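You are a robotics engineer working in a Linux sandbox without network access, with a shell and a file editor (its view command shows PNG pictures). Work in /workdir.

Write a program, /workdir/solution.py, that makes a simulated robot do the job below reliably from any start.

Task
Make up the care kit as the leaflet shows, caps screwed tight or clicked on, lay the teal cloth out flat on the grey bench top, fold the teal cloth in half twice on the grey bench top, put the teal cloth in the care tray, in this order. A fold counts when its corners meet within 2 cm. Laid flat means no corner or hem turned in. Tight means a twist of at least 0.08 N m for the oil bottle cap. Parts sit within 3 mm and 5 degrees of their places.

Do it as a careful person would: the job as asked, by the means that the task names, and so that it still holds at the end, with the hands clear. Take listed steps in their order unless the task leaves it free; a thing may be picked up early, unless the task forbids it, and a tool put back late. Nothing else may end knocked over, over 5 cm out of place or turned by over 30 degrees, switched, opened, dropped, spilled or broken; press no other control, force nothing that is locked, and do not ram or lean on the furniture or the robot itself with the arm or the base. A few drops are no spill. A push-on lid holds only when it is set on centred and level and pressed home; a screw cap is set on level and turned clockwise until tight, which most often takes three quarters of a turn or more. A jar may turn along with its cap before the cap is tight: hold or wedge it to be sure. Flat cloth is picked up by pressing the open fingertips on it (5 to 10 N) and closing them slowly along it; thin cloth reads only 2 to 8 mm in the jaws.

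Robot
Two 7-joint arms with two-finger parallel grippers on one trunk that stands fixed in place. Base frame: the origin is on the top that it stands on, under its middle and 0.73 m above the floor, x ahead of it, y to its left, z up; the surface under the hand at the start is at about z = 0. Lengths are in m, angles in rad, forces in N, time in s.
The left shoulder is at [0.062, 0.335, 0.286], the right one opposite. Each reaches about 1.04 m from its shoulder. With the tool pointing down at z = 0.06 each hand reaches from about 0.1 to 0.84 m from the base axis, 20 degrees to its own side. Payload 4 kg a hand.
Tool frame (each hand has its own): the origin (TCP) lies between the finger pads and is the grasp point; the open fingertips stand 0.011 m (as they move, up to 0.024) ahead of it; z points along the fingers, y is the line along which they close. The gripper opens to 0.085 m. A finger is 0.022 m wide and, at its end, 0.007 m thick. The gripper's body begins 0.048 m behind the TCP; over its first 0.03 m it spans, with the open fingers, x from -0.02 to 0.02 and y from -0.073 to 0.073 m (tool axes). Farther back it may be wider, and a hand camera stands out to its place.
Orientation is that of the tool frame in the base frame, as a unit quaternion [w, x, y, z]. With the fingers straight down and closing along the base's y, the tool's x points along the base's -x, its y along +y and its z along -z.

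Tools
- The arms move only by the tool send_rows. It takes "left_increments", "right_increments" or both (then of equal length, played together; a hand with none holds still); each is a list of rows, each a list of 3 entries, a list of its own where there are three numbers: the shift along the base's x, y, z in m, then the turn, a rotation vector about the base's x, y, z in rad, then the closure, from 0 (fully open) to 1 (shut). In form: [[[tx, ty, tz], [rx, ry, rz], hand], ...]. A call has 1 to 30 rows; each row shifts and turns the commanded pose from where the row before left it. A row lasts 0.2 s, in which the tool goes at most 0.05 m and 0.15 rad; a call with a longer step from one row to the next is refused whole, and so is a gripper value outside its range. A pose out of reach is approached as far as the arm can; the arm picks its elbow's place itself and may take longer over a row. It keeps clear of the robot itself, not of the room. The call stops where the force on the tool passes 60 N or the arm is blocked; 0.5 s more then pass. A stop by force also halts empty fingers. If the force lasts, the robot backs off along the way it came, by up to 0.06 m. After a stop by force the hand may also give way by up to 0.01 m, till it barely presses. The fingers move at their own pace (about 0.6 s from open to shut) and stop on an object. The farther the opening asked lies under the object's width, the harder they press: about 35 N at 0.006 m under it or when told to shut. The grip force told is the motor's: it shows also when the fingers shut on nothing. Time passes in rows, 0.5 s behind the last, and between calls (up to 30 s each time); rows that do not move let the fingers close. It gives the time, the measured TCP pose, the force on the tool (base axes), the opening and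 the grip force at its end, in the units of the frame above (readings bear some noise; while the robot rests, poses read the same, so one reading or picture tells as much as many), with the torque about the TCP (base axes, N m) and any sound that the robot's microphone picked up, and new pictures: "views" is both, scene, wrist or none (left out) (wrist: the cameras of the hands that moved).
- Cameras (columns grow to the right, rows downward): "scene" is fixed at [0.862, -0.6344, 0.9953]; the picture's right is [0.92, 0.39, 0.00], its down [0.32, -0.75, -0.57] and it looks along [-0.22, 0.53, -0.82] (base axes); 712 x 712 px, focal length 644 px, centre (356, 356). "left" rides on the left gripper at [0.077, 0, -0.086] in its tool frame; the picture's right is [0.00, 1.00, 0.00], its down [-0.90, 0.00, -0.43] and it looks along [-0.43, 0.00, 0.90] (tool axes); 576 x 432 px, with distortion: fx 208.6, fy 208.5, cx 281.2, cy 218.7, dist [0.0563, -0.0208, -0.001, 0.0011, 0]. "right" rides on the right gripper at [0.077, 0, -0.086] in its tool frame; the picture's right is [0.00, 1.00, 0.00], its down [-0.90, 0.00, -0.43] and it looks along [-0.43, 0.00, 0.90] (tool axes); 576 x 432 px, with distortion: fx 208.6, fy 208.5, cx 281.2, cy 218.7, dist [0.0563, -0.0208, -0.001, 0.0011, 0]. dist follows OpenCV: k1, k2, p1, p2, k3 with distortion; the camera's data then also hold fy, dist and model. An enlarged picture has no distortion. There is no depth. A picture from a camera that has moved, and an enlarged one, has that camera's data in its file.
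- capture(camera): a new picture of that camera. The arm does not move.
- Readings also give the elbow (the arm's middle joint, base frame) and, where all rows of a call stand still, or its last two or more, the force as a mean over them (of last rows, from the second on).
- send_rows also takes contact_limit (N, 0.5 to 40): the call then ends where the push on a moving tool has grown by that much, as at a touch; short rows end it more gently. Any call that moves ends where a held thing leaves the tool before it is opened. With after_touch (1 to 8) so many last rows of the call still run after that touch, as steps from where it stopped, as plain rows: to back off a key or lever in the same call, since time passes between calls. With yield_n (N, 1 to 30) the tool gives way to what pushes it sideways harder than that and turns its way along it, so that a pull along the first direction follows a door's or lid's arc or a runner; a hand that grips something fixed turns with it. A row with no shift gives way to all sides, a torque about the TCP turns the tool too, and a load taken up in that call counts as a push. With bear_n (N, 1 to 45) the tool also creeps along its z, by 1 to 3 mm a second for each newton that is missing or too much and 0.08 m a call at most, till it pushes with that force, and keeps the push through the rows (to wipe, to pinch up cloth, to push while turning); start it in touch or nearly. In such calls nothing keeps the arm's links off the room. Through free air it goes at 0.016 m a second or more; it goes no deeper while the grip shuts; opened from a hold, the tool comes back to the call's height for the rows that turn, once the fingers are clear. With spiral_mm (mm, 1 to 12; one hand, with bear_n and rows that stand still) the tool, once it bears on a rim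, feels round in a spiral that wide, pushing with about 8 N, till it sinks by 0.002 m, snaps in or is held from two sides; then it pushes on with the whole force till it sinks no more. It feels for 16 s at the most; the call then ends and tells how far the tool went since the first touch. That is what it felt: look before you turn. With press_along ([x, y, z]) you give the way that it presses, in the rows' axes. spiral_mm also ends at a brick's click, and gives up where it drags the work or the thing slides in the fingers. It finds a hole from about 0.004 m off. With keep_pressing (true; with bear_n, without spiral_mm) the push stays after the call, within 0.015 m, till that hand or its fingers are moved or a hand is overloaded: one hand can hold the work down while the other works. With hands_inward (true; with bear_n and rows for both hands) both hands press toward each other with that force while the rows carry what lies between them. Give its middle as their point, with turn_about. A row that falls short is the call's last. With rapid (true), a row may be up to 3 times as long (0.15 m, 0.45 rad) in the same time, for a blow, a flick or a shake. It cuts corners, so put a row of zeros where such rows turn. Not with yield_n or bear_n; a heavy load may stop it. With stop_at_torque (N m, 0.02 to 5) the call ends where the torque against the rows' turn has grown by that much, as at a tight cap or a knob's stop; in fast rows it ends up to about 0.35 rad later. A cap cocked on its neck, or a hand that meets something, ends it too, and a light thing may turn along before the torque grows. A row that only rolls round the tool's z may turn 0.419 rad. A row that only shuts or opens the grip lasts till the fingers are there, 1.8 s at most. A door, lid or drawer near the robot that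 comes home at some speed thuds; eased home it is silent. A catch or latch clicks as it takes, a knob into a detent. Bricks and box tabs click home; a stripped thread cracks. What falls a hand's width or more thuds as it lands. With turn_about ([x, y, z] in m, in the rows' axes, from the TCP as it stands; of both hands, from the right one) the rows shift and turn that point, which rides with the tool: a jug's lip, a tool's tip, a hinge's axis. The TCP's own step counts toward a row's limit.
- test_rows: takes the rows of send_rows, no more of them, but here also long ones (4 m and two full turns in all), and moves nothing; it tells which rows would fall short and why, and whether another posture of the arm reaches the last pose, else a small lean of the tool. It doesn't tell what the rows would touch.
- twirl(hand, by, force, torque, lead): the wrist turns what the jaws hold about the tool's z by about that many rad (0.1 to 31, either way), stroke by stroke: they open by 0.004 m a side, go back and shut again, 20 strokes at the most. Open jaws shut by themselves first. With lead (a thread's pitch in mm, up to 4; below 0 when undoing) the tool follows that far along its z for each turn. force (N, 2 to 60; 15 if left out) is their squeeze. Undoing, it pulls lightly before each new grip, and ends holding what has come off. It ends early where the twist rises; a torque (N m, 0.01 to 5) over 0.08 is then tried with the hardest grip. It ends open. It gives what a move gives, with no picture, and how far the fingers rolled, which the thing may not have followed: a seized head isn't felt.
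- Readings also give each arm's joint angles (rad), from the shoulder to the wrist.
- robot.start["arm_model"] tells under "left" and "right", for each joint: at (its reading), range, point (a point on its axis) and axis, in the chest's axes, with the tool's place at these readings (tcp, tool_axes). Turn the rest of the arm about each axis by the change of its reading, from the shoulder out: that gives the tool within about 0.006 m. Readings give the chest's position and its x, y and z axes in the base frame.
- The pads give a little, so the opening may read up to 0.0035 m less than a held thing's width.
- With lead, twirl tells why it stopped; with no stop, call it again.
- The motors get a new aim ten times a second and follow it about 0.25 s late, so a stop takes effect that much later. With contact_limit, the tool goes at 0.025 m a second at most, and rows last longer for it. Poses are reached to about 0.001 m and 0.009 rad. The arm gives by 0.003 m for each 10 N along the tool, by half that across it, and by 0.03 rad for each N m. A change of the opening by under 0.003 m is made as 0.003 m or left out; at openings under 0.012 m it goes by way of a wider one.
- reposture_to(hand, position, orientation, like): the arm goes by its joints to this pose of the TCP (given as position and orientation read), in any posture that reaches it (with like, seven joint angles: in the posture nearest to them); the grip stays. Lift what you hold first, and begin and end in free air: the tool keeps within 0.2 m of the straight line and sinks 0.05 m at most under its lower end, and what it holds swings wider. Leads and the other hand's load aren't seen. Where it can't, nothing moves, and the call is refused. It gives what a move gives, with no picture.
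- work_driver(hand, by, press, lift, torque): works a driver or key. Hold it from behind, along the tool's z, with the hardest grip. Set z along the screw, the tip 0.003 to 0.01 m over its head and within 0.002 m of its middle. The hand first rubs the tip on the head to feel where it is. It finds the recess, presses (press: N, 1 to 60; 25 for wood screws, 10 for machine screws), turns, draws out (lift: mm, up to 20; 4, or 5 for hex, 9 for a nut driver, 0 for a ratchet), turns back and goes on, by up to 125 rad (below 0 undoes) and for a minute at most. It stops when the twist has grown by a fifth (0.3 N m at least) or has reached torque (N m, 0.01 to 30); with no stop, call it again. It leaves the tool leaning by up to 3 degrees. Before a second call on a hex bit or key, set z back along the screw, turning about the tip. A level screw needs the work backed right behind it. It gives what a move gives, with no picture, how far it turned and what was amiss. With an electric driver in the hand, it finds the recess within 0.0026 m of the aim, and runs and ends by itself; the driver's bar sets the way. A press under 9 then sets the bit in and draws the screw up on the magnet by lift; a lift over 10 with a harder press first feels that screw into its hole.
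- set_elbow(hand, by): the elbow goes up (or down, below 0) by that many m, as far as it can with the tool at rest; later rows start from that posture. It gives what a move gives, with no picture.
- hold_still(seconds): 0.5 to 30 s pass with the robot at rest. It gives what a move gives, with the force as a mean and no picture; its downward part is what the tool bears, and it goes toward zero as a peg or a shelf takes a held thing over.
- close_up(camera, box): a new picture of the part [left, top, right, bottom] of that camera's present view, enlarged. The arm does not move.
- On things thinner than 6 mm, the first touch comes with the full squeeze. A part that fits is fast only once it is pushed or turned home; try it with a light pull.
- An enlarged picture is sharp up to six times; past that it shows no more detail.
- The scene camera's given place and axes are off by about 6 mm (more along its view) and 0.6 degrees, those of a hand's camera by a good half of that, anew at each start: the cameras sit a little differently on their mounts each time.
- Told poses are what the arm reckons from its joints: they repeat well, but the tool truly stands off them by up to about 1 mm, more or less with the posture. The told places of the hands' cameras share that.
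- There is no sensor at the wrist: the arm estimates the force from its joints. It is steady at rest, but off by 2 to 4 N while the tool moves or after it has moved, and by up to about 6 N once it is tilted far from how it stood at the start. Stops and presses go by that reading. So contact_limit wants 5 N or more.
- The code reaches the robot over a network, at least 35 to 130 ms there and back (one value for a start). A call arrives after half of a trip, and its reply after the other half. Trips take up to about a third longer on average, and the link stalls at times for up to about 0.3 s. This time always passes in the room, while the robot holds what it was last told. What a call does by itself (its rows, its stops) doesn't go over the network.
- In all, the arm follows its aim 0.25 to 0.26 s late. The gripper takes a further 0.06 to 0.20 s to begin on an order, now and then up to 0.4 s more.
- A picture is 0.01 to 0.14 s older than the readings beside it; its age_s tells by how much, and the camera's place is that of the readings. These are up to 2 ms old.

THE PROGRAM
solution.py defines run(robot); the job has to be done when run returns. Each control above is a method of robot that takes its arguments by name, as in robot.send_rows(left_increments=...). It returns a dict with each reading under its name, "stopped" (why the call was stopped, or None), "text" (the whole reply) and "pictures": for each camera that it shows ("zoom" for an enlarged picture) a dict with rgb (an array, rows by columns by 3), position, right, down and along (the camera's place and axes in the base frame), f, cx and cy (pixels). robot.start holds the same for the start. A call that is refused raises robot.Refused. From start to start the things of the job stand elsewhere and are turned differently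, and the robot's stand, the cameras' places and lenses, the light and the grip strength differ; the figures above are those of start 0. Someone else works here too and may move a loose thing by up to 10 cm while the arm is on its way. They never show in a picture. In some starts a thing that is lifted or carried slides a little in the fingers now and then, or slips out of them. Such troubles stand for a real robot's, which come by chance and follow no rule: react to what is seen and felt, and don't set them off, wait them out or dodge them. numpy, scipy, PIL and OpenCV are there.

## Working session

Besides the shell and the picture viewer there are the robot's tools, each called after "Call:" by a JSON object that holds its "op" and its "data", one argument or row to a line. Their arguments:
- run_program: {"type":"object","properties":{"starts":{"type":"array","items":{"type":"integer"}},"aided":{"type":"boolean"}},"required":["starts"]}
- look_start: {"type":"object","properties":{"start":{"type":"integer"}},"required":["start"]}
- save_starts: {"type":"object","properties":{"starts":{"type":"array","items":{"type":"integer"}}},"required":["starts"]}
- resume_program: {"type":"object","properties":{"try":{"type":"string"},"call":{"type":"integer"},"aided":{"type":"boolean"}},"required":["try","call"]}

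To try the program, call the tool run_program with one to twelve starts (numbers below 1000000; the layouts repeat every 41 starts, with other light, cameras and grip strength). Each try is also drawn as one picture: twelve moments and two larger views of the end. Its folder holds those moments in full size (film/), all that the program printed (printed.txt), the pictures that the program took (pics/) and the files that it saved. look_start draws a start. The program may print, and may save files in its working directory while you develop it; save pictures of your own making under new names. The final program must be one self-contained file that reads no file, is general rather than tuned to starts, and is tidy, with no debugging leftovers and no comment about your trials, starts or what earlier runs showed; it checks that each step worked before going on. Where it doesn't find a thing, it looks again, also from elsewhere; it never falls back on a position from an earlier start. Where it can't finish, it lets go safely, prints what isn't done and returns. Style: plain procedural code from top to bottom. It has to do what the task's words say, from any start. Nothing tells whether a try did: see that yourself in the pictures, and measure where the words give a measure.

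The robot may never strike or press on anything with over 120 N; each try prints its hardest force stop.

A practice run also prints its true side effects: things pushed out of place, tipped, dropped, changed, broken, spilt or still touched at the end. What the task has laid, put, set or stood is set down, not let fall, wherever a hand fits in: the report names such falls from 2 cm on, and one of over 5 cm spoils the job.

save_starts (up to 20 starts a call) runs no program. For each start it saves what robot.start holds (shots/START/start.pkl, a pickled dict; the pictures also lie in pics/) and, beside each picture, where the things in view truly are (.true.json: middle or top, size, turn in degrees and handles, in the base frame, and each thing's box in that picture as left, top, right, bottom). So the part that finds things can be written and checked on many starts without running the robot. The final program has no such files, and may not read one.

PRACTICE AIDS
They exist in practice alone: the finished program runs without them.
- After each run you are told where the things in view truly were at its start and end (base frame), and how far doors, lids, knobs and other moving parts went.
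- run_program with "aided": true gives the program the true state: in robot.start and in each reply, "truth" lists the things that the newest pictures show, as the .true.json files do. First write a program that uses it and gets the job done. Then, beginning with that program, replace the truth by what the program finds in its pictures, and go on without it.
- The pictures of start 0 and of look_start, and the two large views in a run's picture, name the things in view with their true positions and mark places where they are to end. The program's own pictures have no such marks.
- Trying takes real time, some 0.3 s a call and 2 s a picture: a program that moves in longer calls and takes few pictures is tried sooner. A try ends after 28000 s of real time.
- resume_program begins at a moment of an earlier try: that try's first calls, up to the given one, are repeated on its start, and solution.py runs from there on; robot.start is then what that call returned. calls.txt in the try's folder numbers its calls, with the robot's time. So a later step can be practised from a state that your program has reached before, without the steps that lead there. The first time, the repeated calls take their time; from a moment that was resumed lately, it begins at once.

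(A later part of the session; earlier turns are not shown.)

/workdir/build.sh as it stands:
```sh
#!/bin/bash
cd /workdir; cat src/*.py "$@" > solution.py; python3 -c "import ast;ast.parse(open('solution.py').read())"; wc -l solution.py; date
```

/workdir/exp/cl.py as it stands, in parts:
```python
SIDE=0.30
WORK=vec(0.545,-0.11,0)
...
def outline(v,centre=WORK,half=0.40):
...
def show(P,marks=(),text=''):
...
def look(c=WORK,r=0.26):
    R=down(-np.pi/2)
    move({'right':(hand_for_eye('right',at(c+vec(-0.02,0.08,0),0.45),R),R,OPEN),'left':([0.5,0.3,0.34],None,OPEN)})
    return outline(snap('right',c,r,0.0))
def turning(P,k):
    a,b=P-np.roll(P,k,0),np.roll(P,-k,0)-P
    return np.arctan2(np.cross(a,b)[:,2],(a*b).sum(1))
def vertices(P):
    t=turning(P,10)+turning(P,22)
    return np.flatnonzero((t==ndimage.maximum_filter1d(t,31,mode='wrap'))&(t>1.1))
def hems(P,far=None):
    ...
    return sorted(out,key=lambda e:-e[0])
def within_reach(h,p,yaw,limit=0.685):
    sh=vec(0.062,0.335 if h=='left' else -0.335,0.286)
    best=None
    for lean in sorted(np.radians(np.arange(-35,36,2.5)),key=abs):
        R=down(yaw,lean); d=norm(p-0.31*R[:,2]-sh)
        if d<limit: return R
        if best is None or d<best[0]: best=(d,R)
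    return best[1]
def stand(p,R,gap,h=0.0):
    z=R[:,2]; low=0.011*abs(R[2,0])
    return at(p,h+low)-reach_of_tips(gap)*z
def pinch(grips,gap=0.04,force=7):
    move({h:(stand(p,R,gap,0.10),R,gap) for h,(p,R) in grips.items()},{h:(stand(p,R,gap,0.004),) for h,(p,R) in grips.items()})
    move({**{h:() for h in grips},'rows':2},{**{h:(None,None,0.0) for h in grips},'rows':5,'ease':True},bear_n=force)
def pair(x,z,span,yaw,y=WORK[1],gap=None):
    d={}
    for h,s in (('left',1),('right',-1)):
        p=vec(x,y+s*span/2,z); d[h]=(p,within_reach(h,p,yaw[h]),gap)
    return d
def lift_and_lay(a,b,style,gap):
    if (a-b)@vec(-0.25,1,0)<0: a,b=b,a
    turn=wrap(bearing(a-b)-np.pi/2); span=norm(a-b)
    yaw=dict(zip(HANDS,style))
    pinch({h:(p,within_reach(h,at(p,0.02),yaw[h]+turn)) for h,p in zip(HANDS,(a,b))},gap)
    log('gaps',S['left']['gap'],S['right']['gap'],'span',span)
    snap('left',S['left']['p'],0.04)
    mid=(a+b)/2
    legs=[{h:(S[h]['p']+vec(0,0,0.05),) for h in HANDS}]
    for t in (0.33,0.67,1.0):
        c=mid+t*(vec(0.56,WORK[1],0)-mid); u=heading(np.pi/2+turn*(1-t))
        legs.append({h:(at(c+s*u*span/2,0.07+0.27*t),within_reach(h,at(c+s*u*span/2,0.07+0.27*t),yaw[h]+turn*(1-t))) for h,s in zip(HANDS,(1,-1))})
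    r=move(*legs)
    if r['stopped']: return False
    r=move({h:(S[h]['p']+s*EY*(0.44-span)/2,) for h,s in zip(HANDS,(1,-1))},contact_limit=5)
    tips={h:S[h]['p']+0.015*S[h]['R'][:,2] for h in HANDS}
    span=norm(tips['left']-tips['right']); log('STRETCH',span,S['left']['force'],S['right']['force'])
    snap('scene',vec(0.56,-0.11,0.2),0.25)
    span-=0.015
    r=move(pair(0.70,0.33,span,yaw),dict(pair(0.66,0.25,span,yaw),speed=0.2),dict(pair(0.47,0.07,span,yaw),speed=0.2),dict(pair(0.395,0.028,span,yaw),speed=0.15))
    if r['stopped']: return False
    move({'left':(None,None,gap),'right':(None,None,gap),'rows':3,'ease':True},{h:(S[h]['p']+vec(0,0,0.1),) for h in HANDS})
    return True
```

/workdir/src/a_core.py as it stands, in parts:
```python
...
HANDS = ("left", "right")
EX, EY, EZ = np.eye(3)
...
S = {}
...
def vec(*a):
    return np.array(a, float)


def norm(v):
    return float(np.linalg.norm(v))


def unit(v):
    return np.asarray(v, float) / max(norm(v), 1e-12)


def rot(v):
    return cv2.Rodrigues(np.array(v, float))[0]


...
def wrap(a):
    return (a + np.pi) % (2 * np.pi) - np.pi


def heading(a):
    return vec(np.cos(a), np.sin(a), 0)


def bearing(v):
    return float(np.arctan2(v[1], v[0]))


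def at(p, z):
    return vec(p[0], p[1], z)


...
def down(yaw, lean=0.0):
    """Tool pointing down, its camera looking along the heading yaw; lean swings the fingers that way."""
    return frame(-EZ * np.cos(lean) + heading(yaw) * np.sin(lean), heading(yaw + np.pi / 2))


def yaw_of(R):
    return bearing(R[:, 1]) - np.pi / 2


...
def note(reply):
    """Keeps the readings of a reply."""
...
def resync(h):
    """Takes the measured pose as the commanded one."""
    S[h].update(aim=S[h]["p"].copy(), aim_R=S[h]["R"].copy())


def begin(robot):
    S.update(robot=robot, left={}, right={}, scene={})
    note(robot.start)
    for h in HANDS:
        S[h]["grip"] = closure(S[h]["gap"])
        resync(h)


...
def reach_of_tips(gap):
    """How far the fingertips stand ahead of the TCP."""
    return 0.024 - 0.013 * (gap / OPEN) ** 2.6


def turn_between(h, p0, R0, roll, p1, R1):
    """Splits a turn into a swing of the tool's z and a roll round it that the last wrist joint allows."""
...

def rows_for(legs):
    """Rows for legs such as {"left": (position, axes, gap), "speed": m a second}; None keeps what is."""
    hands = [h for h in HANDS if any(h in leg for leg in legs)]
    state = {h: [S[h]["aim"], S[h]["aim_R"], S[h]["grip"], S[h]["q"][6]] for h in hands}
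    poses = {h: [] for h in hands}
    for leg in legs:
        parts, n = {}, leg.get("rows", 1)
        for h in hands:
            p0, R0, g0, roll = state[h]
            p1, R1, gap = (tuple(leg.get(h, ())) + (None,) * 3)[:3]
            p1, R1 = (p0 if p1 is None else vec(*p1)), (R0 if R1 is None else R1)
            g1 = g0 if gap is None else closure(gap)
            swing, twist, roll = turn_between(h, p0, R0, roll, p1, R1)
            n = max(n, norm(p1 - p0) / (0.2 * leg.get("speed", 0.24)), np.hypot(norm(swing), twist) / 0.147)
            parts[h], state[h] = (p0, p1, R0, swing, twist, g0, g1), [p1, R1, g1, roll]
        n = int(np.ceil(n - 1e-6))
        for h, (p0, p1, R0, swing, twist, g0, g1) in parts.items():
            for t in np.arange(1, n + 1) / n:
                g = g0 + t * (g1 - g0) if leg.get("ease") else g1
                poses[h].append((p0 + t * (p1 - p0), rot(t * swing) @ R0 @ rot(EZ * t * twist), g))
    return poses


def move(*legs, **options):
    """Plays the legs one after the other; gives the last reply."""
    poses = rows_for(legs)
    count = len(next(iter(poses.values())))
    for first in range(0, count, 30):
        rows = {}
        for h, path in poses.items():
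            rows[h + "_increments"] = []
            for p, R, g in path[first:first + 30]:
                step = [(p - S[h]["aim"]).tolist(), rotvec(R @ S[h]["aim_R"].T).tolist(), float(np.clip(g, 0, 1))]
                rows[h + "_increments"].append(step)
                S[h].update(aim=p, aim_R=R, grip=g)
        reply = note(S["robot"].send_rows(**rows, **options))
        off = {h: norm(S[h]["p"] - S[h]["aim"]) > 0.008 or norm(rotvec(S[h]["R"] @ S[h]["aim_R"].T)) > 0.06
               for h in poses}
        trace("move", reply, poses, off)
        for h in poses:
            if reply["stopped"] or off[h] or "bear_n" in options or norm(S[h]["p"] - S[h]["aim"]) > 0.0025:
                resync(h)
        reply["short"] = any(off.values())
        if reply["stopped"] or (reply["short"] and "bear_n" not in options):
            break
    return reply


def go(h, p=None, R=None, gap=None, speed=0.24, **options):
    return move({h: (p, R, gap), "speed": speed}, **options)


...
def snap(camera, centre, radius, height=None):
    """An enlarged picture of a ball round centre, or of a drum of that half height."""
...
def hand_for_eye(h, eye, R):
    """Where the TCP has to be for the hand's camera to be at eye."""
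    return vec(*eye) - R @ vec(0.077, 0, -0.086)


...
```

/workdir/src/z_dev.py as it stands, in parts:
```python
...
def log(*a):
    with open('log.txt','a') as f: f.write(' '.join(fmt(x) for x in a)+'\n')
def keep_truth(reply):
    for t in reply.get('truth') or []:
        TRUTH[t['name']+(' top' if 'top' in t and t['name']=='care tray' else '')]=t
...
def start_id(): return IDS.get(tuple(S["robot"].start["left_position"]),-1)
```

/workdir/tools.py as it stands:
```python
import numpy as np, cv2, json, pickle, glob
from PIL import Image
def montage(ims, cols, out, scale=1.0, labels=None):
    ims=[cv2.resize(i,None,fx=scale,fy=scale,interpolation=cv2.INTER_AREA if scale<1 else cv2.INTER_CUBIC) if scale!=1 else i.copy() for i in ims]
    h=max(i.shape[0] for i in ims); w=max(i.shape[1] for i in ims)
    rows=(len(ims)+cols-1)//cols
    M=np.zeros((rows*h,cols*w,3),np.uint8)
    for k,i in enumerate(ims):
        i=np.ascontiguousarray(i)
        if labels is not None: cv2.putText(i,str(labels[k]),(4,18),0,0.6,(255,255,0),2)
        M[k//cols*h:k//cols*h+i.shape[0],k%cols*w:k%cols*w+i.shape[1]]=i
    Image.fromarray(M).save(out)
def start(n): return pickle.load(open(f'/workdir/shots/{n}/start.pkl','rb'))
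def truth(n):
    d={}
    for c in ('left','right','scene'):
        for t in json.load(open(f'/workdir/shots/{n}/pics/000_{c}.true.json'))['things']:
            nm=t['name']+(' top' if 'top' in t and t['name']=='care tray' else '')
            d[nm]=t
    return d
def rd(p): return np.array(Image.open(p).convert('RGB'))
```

```bash
cd /workdir; cat > plans.py <<'EOF'
import sys
from tools import *
rows=[[rd(f) for f in sorted(glob.glob(d+'/d*%s*png'%(sys.argv[3] if len(sys.argv)>3 else 'plan')))] for d in sorted(glob.glob(f'runs/{sys.argv[1]}*'),key=lambda d:int(''.join(c for c in d.split('start')[-1].split('_')[0] if c.isdigit()) or 0))]
n=min(max(map(len,rows)),9); ims=[]
for r in rows:
    for k in range(0,max(len(r),1),n): ims+=r[k:k+n]+[np.zeros((2,2,3),np.uint8)+0]*(n-len(r[k:k+n]))
ims=[i if i.shape[0]>2 else np.zeros((20,20,3),np.uint8) for i in ims]
montage(ims,n,'tmp/m.png',float(sys.argv[2]))
EOF
python3 plans.py 007 0.6; for s in 0 2 7 9 11 14; do echo == $s; grep -h "STRETCH\|gaps\|HEM" runs/007_start$s/log.txt | tr '\n' ' '; echo; grep -o "stopped in.*\|OFF.*" runs/007_start$s/log.txt | grep -v "force on the tool changed" | cut -c1-200; done
```

```text
== 0
gaps 0.0022 0.0014 span 0.2253 STRETCH 0.4351 [1.1, -4.1, -0.6] [-1.1, 4.2, -0.8] HEM 0.1958 0.2622 gaps 0.0072 0.0076 span 0.2302 STRETCH 0.2449 [0.5, -3.1, -0.5] [-0.4, 2.2, -1.3] HEM 0.174 0.2623 gaps 0.0047 0.0065 span 0.2303 STRETCH 0.2007 [3.6, -4.8, -0.8] [-3.8, 4.1, -0.8] HEM 0.1269 0.2197 
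OFF)
OFF) (r 6 [0.3967, -0.2057, 0.1273] e [0.1, -0.5, -0.5] gap 0.0403 F [-1.7, -0.1, -1.3] q7 1.389 )
== 2
gaps 0.008 0.0021 span 0.2201 STRETCH 0.3182 [-0.3, -3.1, -0.5] [0.3, 4.0, 0.9] HEM 0.2017 0.2539 gaps 0.0021 0.0067 span 0.2219 STRETCH 0.2392 [0.3, -1.1, -1.0] [-0.7, 1.7, 1.2] HEM 0.2191 0.2727 gaps 0.0044 0.0053 span 0.2407 HEM 0.1316 0.2131 gaps 0.0017 0.008 span 0.1811 STRETCH 0.1954 [0.3, -3.3, -0.3] [0.1, 4.4, 0.3] HEM 0.1278 0.2006 
OFF) (r 8 [0.5351, -0.2345, 0.2489] e [-24.9, -4.1, -91.1] gap 0.0 F [0.3, -0.4, 1.5] q7 -0.051 OFF) stopped in row 7 (right hand): the held thing left the tool; the commanded pose is now the measured
OFF) (r 10 [0.557, -0.201, 0.3356] e [-3.0, -0.4, -4.4] gap 0.0036 F [0.7, 1.3, 0.2] q7 -0.056 )
== 7
gaps 0.0025 0.0019 span 0.2299 STRETCH 0.2716 [1.2, 0.0, 0.6] [0.5, 0.3, -0.1] HEM 0.1608 0.2668 gaps 0.0031 0.0015 span 0.2348 STRETCH 0.2726 [-0.2, -3.2, 0.7] [0.6, 3.2, 0.6] HEM 0.1502 0.2759 gaps 0.0025 0.0025 span 0.2439 STRETCH 0.3157 [0.3, -3.1, 0.7] [0.2, 4.3, 1.2] HEM 0.1377 0.2784 gaps 0.0056 0.0084 span 0.2464 STRETCH 0.2958 [1.1, -1.9, 0.2] [0.4, 2.7, 0.9] HEM 0.184 0.2653 
== 9
gaps 0.0019 0.0019 span 0.2193 STRETCH 0.3582 [1.2, -1.4, -0.6] [2.1, 5.1, 1.9] HEM 0.2374 0.2871 gaps 0.0016 0.0019 span 0.2551 STRETCH 0.258 [0.1, -3.5, 1.3] [0.9, 6.0, 2.5] HEM 0.2554 0.288 gaps 0.0019 0.0016 span 0.256 STRETCH 0.2573 [0.8, -2.7, 1.1] [-0.1, 4.2, 2.0] HEM 0.2219 0.2704 gaps 0.0 0.0019 span 0.2384 STRETCH 0.4421 [-0.2, -0.1, 1.3] [3.3, 2.1, 1.8] 
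OFF) (r 16 [0.7004, -0.3235, 0.3305] e [305.4, 0.1, 302.5] gap 0.0019 F [-1.2, 0.5, 0.6] q7 1.063 OFF)
OFF) (r 6 [0.6991, -0.3234, 0.364] e [-1.3, 0.1, -66.5] gap 0.04 F [0.8, 3.0, 0.9] q7 1.014 OFF)
== 11
gaps 0.0045 0.002 span 0.2213 STRETCH 0.3394 [0.9, -3.7, 1.2] [-1.9, 3.0, 0.1] HEM 0.2336 0.2859 gaps 0.0 0.0045 span 0.2539 STRETCH 0.4405 [-0.3, -1.2, 0.7] [-0.7, 0.6, 1.4] HEM 0.1497 0.257 gaps 0.0 0.0 span 0.225 STRETCH 0.4394 [0.7, -1.8, 1.6] [-0.3, 0.9, 1.4] HEM 0.1332 0.2614 gaps 0.0017 0.0056 span 0.2294 HEM 0.1299 0.2632 
OFF) (r 35 [0.5854, -0.2506, 0.2183] e [-30.6, 73.8, 73.1] gap 0.028 F [-1.0, -0.2, 1.6] q7 -1.396 OFF)
OFF) (r 7 [0.5851, -0.2508, 0.2048] e [-0.3, -0.2, -13.5] gap 0.0 F [0.5, 1.0, -0.1] q7 -1.395 OFF)
OFF) (r 50 [0.6132, -0.3409, 0.0882] e [37.1, -86.2, -207.2] gap 0.0 F [0.0, 1.2, -0.3] q7 2.491 OFF) stopped in row 3 (right hand): the held thing left the tool; the commanded pose is now the measure
== 14
gaps 0.002 0.0 span 0.2122 STRETCH 0.443 [0.2, -2.1, -2.0] [-0.6, 0.6, 0.5] HEM 0.203 0.2819 gaps 0.008 0.0076 span 0.2499 STRETCH 0.2653 [0.1, -3.2, -0.7] [-1.7, 2.2, -0.9] HEM 0.2289 0.2833 gaps 0.0016 0.002 span 0.2513 STRETCH 0.2456 [-1.0, -3.6, -0.1] [0.9, 2.4, -1.1] HEM 0.2643 0.2886 gaps 0.0016 0.0 span 0.2566 STRETCH 0.4437 [2.3, -2.8, 0.6] [-1.1, 0.1, -1.2] HEM 0.1784 0.27 
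OFF)
```

View /workdir/tmp/m.png

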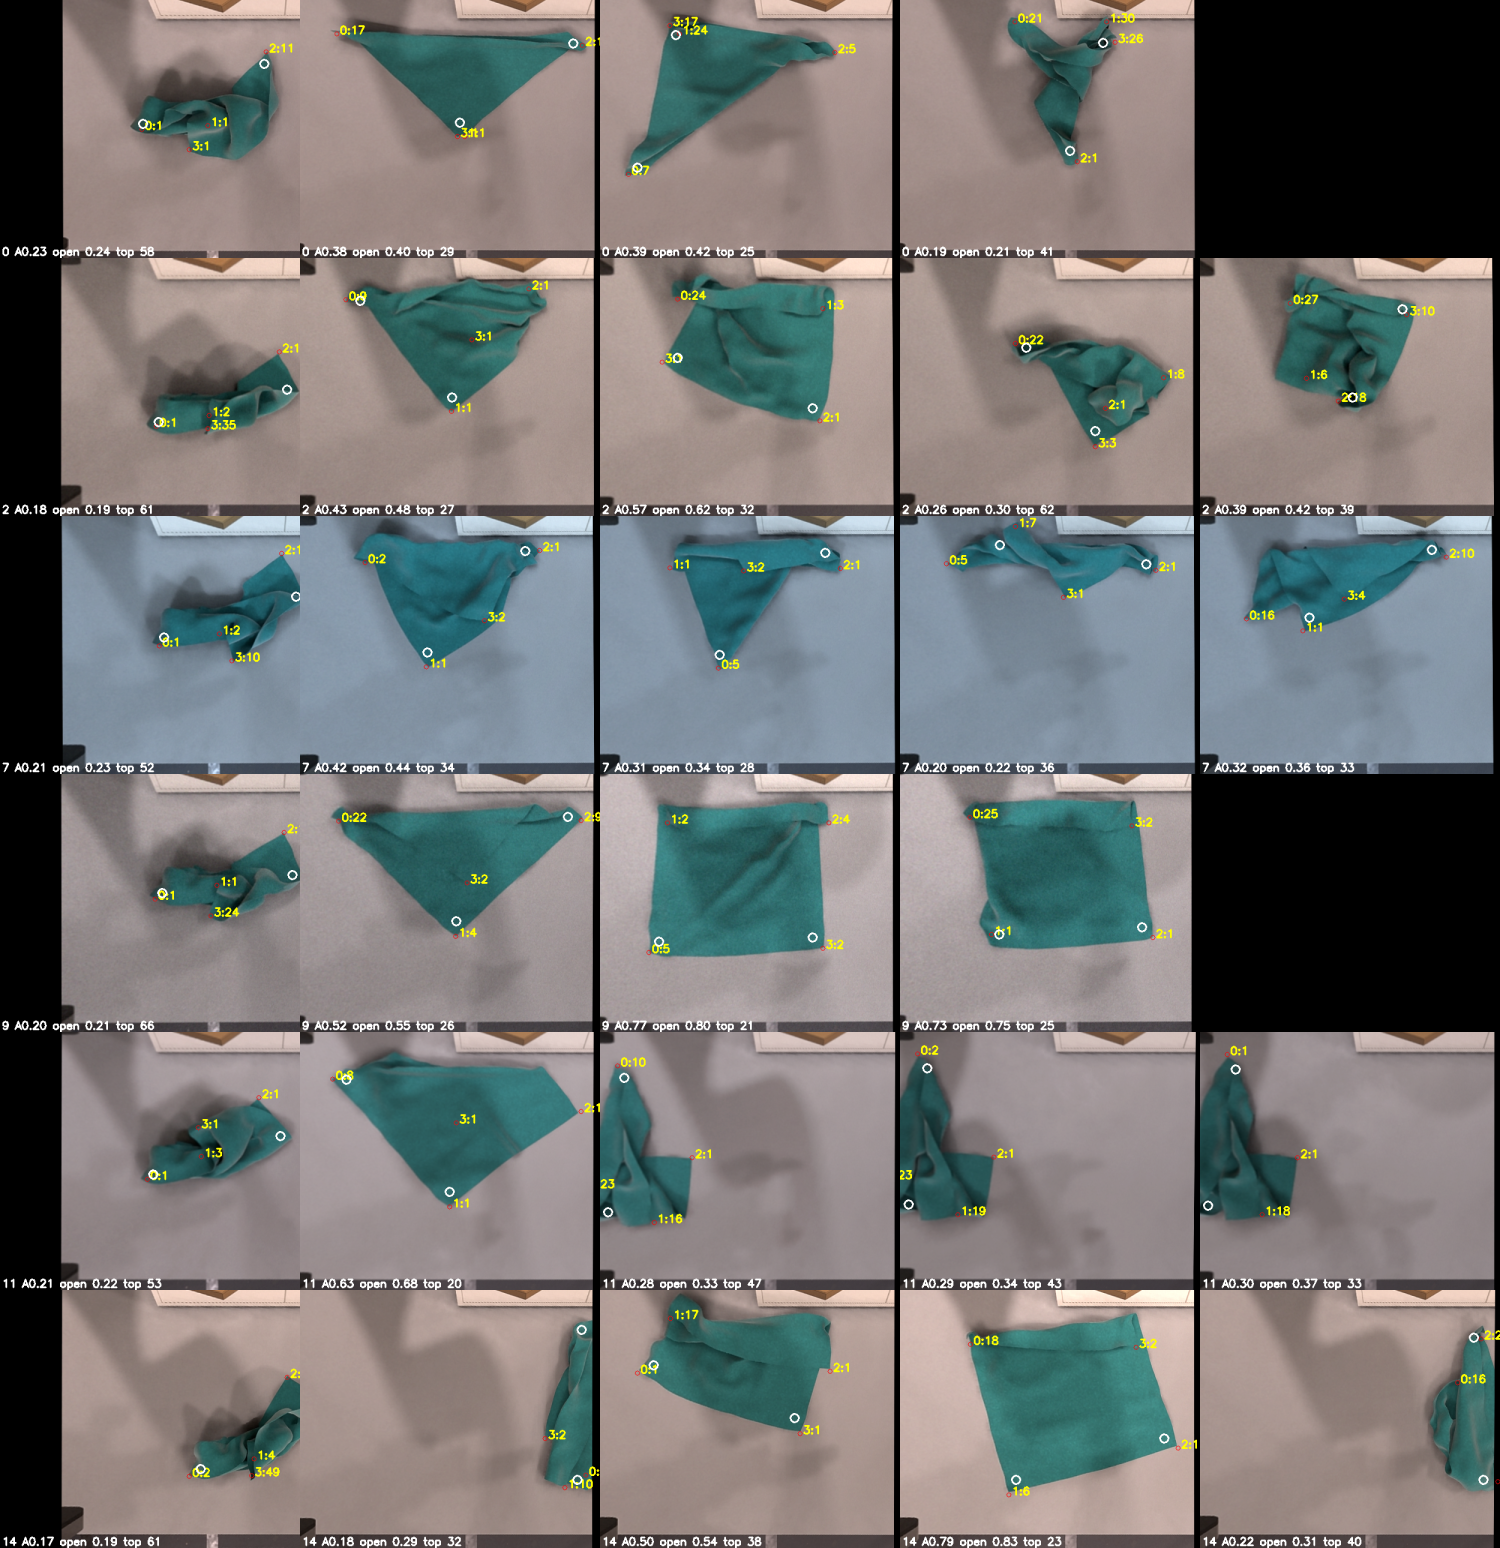

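```bash
cd /workdir
python3 - <<'EOF'
s=open('/workdir/src/a_core.py').read()
old=s[s.index('        for h in poses:\n            if reply["stopped"]'):s.index('def go(')]
new='''        reply["short"] = any(off.values()) and "bear_n" not in options
        if reply["stopped"] or reply["short"]:
            break
    for h in poses:
        if reply["stopped"] or off[h] or "bear_n" in options or norm(S[h]["p"] - S[h]["aim"]) > 0.0025:
            resync(h)
    return reply


'''
s=s.replace(old,new)
s=s.replace('''def rows_for(legs):''','''def roll_along(h, poses):
    """The largest angle of the last wrist joint, and all its turning, on a way through these poses."""
    p, R, roll = S[h]["aim"], S[h]["aim_R"], S[h]["q"][6]
    most, turns = 0.0, []
    for p1, R1 in poses:
        _, twist, roll = turn_between(h, p, R, roll, p1, R1)
        p, R, most = p1, R1, max(most, abs(roll))
        turns.append(abs(twist))
    return most, turns


def arm_span(h, p, R):
    """From the shoulder to the wrist."""
    return norm(p - 0.31 * R[:, 2] - vec(0.06, 0.33 if h == "left" else -0.33, 0.286))


def leaned(h, p, R, axis=None):
    """The axes R, leaned no more than it takes to reach p with a bent elbow."""
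    if axis is None:
        axis = unit(np.cross(p - vec(0.06, 0.33 if h == "left" else -0.33, 0), EZ))
    options = [rot(axis * a) @ R for a in sorted(np.radians(np.arange(-40, 41, 2)), key=abs)]
    return min(options, key=lambda option: max(arm_span(h, p, option), 0.69))


def rows_for(legs):''')
open('/workdir/src/a_core.py','w').write(s)
s=open('/workdir/exp/cl.py').read()
s=s[:s.index('def within_reach')].replace('SIDE=0.30','SIDE=0.29')
s+='''
def stand(p,R,gap,h=0.0):
    return at(p,h+0.011*abs(R[2,0])+0.007*abs(R[2,1]))-reach_of_tips(gap)*R[:,2]
def on_table(h,p,yaw):
    R=down(yaw); return leaned(h,at(p,0.03),R,R[:,1])
def holds(h): return S[h]['gap']>0.0007
def pinch(grips,gap=0.04,force=7,depth=0.004):
    r=move({h:(stand(p,R,gap,0.10),R,gap) for h,(p,R) in grips.items()},{h:(stand(p,R,gap,depth),) for h,(p,R) in grips.items()})
    if r['stopped'] or r['short']: return False
    move({**{h:() for h in grips},'rows':2},{**{h:(None,None,0.0) for h in grips},'rows':5,'ease':True},bear_n=force)
    log('GAPS',[S[h]['gap'] for h in grips])
    return all(holds(h) for h in grips)
def let_go(gap=0.05):
    hs=[h for h in HANDS if holds(h) and S[h]['gap']<0.02]
    if len(hs)==1 and S[hs[0]]['p'][2]>0.1:
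        h=hs[0]; o=HANDS[h=='left']; s=1 if h=='left' else -1
        move({o:(vec(0.5,-0.1-s*0.3,0.3),down(yaw_of(S[o]['R'])))})
        move({h:(vec(0.55,-0.1-s*0.08,max(S[h]['p'][2],0.25)),down(yaw_of(S[h]['R'])))},{h:(vec(0.52,-0.1+s*0.12,0.04),)})
    elif hs: move({h:(at(S[h]['p'],min(0.04,S[h]['p'][2])),) for h in hs})
    move({'left':(None,None,gap),'right':(None,None,gap),'rows':3},{h:(at(S[h]['p'],max(0.14,S[h]['p'][2])),) for h in HANDS})
def pair(x,z,span,yaw,y=WORK[1],gap=None,tilt=0.0):
    d={}
    for h,s in (('left',1),('right',-1)):
        p=vec(x,y+s*span/2,z); R=rot(EY*tilt)@down(yaw[h])
        R=leaned(h,p,R,None if z>0.06 else EX)
        d[h]=(p-0.02*R[:,2],R,gap)
    return d
def pair_yaws(points,turn,hands=HANDS):
    yaw={}
    for h,p in zip(HANDS,points):
        def cost(y):
            most,turns=roll_along(h,[(at(p,0.03),down(y+turn)),(vec(0.55,WORK[1]+(0.13 if h=='left' else -0.13),0.3),down(y))])
            return 10*max(0,most-2.75)+10*(turns[1]>3)+0.1*turns[0]+(y<0)*(h=='right')*0.6+(y>0)*(h=='left')*0.6
        yaw[h]=min((-np.pi/2,np.pi/2),key=cost)
    return yaw
def tips(h): return S[h]['p']+0.02*S[h]['R'][:,2]
def stretch(limit):
    for k in range(3):
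        span=norm(tips('left')-tips('right'))
        if span>limit-0.004: break
        r=move({h:(S[h]['p']+s*EY*(limit-span)/2,) for h,s in zip(HANDS,(1,-1))},contact_limit=6)
        pull=(S['right']['force'][1]-S['left']['force'][1])/2
        if pull>1.8 or not all(map(holds,HANDS)): break
    span=norm(tips('left')-tips('right')); log('STRETCH',span,S['left']['force'],S['right']['force'])
    return span
def raise_pair(yaw,turn,z=0.33):
    a,b=tips('left'),tips('right'); mid=(a+b)/2; span=norm(a-b)
    legs=[{h:(S[h]['p']+vec(0,0,0.04),) for h in HANDS}]
    turn0=wrap(bearing(a-b)-np.pi/2)
    y0={h:yaw_of(S[h]['R']) for h in HANDS}
    for t in (0.33,0.67,1.0):
        c=mid+t*(vec(0.55,WORK[1],0)-mid); u=heading(np.pi/2+turn0*(1-t)); leg={}
        for h,s in zip(HANDS,(1,-1)):
            p=at(c+s*u*span/2,0.05+(z-0.05)*t); R=leaned(h,p,down(y0[h]+t*wrap(yaw[h]-y0[h])))
            leg[h]=(p-0.02*R[:,2],R)
        legs.append(leg)
    r=move(*legs)
    return not r['stopped'] and not r['short'] and all(map(holds,HANDS))
def lay(way,span,yaw,gap,shake=True):
    def X(s): return (0.385+s if way>0 else 0.70-s)
    if shake:
        d={h+'_increments':[[[x,0,z],[0,0,0],1.0] for x,z in ((0.05,0),(0,0),(-0.10,0),(0,0),(0.10,0),(0,0),(-0.05,0))] for h in HANDS}
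        move(pair(0.53,0.33,span,yaw))
        r=note(S['robot'].send_rows(rapid=True,**d)); log('shake',r['stopped'],r['clock'])
    r=move(pair(X(0.0),0.31,span,yaw),{'rows':3},dict(pair(X(0.03),0.25,span,yaw),speed=0.18),dict(pair(X(0.21),0.07,span,yaw),speed=0.18),dict(pair(X(0.275),0.015,span,yaw),speed=0.15),dict(pair(X(0.28),0.007,span,yaw),speed=0.05))
    if r['stopped'] or r['short']: return False
    snap('right',tips('right'),0.04)
    move({**{h:(S[h]['p']+EX*way*gap/2,None,gap) for h in HANDS},'rows':4,'ease':True},bear_n=3)
    move({h:(S[h]['p']+vec(0,0,0.1),) for h in HANDS})
    return True
def lift_and_lay(a,b,outer,gap,limit):
    if (a-b)@vec(-0.25,1,0)<0: a,b=b,a
    turn=wrap(bearing(a-b)-np.pi/2)
    yaw=pair_yaws((a,b),turn); way=np.sign(outer@heading(turn))
    if not pinch({h:(p,on_table(h,p,yaw[h]+turn)) for h,p in zip(HANDS,(a,b))},gap): return None
    if not raise_pair(yaw,turn): return None
    span=stretch(limit)-0.012
    if not all(map(holds,HANDS)): return None
    snap('scene',vec(0.56,-0.11,0.2),0.25)
    return way if lay(way,span,yaw,gap,shake=S['sid']%2) else None
def corner_scores(P):
    n=len(P); out=[]
    for i in vertices(P):
        sc=0
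        for s in (1,-1):
            run=P[(i+s*np.arange(4,70))%n]; length=20
            for m in range(20,66,5):
                u=unit(run[m]-run[0])
                if abs(np.cross(run[:m]-run[0],u)[:,2]).max()<0.0022: length=m
            sc+=length/130
        ang=np.pi-turning(P,25)[i]
        out.append((sc-abs(ang-np.pi/2)*1.2+3*norm(P[i]-P.mean(0)),i))
    return sorted(out,reverse=True)
def inward(P,k,r=0.04): return unit(P[np.linalg.norm(P-k,axis=1)<r].mean(0)-k)
def easy_yaw(h,p,yaw,then=()):
    return min((yaw,yaw+np.pi),key=lambda y:(lambda m,t:10*max(0,m-2.7)+sum(t))(*roll_along(h,[(at(p,0.03),down(y))]+[(q,down(y+d)) for q,d in then])))
def kite(P):
    i=corner_scores(P)[0][1]; d=inward(P,P[i]); g=P[i]+0.028*d
    show(P,[g],'kite')
    yaw=easy_yaw('right',g,bearing(d))
    if not pinch({'right':(g,on_table('right',g,yaw))},0.036): return None
    def pose(x,y,z):
        p=vec(x,y,z); return {'right':(p,leaned('right',p,down(-np.pi/2)))}
    r=move({'right':(at(S['right']['p'],0.15),)},pose(0.52,-0.06,0.44))
    if r['stopped']: return None
    note(S['robot'].send_rows(rapid=True,right_increments=[[[0,0,z],[0,0,0],1.0] for z in (-0.08,0.08,-0.08,0.08,0)]))
    R=down(np.pi)
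    r=move(pose(0.52,0.03,0.42),pose(0.52,-0.04,0.32),pose(0.52,-0.26,0.10),{**pose(0.52,-0.36,0.03),'left':(hand_for_eye('left',[0.55,0.0,0.42],down(-np.pi/2)),down(-np.pi/2))})
    if r['stopped'] or not holds('right'): return None
    P,A=outline(snap('left',vec(0.52,-0.13,0),0.22,0))
    a=at(tips('right'),0); dist=np.linalg.norm(P-a,axis=1)
    ax=unit(P[np.argmax(dist)]-a); side=np.cross(EZ,ax)
    sc=abs((P-a)@side)-1.0*np.maximum(0,abs(dist-0.265)-0.03)+0.03*np.clip(turning(P,18),0,1.8)
    e=P[np.argmax(sc)]; d=inward(P,e); g=e+0.014*d
    show(P,[g],'E len %.2f'%dist.max())
    y=easy_yaw('left',g,bearing(d))
    if not pinch({'left':(g,on_table('left',g,y))},0.034): return None
    yaw={h:yaw_of(S[h]['R']) for h in HANDS}
    yaw={h:min((np.pi/2,-np.pi/2),key=lambda y:abs(wrap(y-yaw[h]))) for h in HANDS}
    if not raise_pair(yaw,0): return None
    span=stretch(0.42)-0.012
    if not all(map(holds,HANDS)): return None
    snap('scene',vec(0.56,-0.11,0.2),0.25)
    return 1 if lay(1,span,yaw,0.036,shake=S['sid']%2) else None
def square_fit(P):
    (cx,cy),(w,h),ang=cv2.minAreaRect((P[:,:2]*1000).astype(np.float32))
    u=heading(np.radians(ang)); v=np.cross(EZ,u); c=vec(cx,cy,0)/1000; w/=1000; h/=1000
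    if abs(u[0])<abs(v[0]): u,v,w,h=v,u,h,w
    u=u*np.sign(u[0]); v=np.cross(EZ,u)
    K=[P[np.argmax(P@(i*u+j*v))] for i,j in ((1,1),(1,-1),(-1,-1),(-1,1))]
    return c,u,v,w,h,K
def is_flat(P,A):
    K=square_fit(P)[5]
    sides=[norm(K[i]-K[i-1]) for i in range(4)]; diag=[norm(K[i]-K[i-2]) for i in range(2)]
    log('FLAT?',A,sides,diag)
    return A>0.93 and min(sides)>SIDE-0.018 and min(diag)>SIDE*1.414-0.022
def fold1(P):
    c,u,v,w,h,K=square_fit(P)
    a,b=(K[0]+K[3])/2,(K[1]+K[2])/2; d=unit(a-b); a,b=a-0.02*d,b+0.02*d
    show(P,[a,b],'fold1')
    turn=wrap(bearing(d)-np.pi/2); yaw=pair_yaws((a,b),turn)
    if not pinch({h:(p,on_table(h,p,yaw[h]+turn)) for h,p in zip(HANDS,(a,b))},0.04): return False
    span=norm(a-b)
    x=(a+b)[0]/2
    r=move({h:(S[h]['p']+vec(0,0,0.04),) for h in HANDS},pair(0.60,0.165,span,yaw),{'rows':3})
    snap('scene',vec(0.6,-0.11,0.1),0.2)
    r=move(dict(pair(0.57,0.125,span,yaw,tilt=-0.1),speed=0.12),dict(pair(0.47,0.035,span,yaw,tilt=-0.5),speed=0.12),dict(pair(0.44,0.012,span,yaw,tilt=-0.5),speed=0.08))
    move({**{h:(S[h]['p']+vec(-0.004,0,0.006),None,0.02) for h in HANDS},'rows':3},dict({h:(S[h]['p']+vec(-0.04,0,0.03),) for h in HANDS},speed=0.1),{h:(S[h]['p']+vec(-0.03,0,0.12),) for h in HANDS})
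    return True
def drape(g,along,length,end,way,gap):
    h='right'; yaw=easy_yaw(h,g,bearing(along),[(end,wrap(2*(bearing(way)-np.pi/2-bearing(along)))/2)])
    if not pinch({h:(g,on_table(h,g,yaw))},gap): return False
    yaw+=wrap(2*(bearing(way)-np.pi/2-yaw))/2
    def pose(s,z,tilt,speed):
        p=at(end-s*way,z); R=rot(np.cross(EZ,way)*tilt)@down(yaw); R=leaned(h,p,R,way)
        return {h:(p-0.02*R[:,2],R),'speed':speed}
    move({h:(at(S[h]['p'],0.10),),'speed':0.12},pose(0.16,length+0.035,0,0.15),{'rows':3})
    snap('scene',tips(h)-0.08*EZ,0.15)
    move(pose(0.13,length-0.02,0.1,0.12),pose(0.03,0.04+end[2],0.5,0.12),pose(0,0.016+end[2],0.5,0.08))
    move({h:(S[h]['p']+0.004*way+0.006*EZ,None,0.028),'rows':3},{h:(S[h]['p']+0.04*way+0.03*EZ,),'speed':0.1},{h:(S[h]['p']+0.03*way+0.12*EZ,)})
    return True
def fold2(P):
    c,u,v,w,h,K=square_fit(P)
    g=sum(K)/4; show(P,[g],'fold2')
    return drape(g,u,0.145,vec(0.5,-0.2,0),-EY,0.055)
'''
open('/workdir/exp/cl.py','w').write(s)
EOF
cat > exp/c3.py <<'EOF'
def run(robot):
    begin(robot); keep_truth(robot.start); S['sid']=sid=start_id()
    log(robot.test_rows(left_increments=[[[0.5,0,0],[0,0,0],0],[[-0.5,0,0],[0,0,1.5],0]]))
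    log(robot.test_rows(left_increments=[[[0.05,0,0],[0,0,0],0]]))
    move({'left':([0.5,0.35,0.36],),'right':([0.45,-0.05,0.34],)})
    way=None; best=0
    for it in range(6):
        P,A=look(c=vec(0.53,0,0) if it==0 else WORK)
        if is_flat(P,A): break
        H=hems(P,None if way is None else -way*EX)
        if not H or H[0][0]<0.16 or A<0.42 or (way and A<best+0.02 and A<0.6):
            way=kite(P); best=0
        else:
            sc,a,b,u,w=H[0]; g=[a+0.018*u+0.025*w,b+0.025*w-0.018*u]; log('HEM',sc,norm(a-b))
            show(P,g,'%d A%.2f'%(sid,A)); best=A
            way=lift_and_lay(g[0],g[1],-w,0.036,0.33)
        if way is None: let_go()
    else:
        P,A=look(); show(P,[],'A%.2f'%A)
        if not is_flat(P,A): return
    if not fold1(P): return
    P,A=look()
    if not fold2(P): return
    P,A=look(); show(P,[],'A%.2f'%A)
EOF
./build.sh exp/cl.py exp/c3.py
```

```text
559 solution.py
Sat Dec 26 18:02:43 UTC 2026
```

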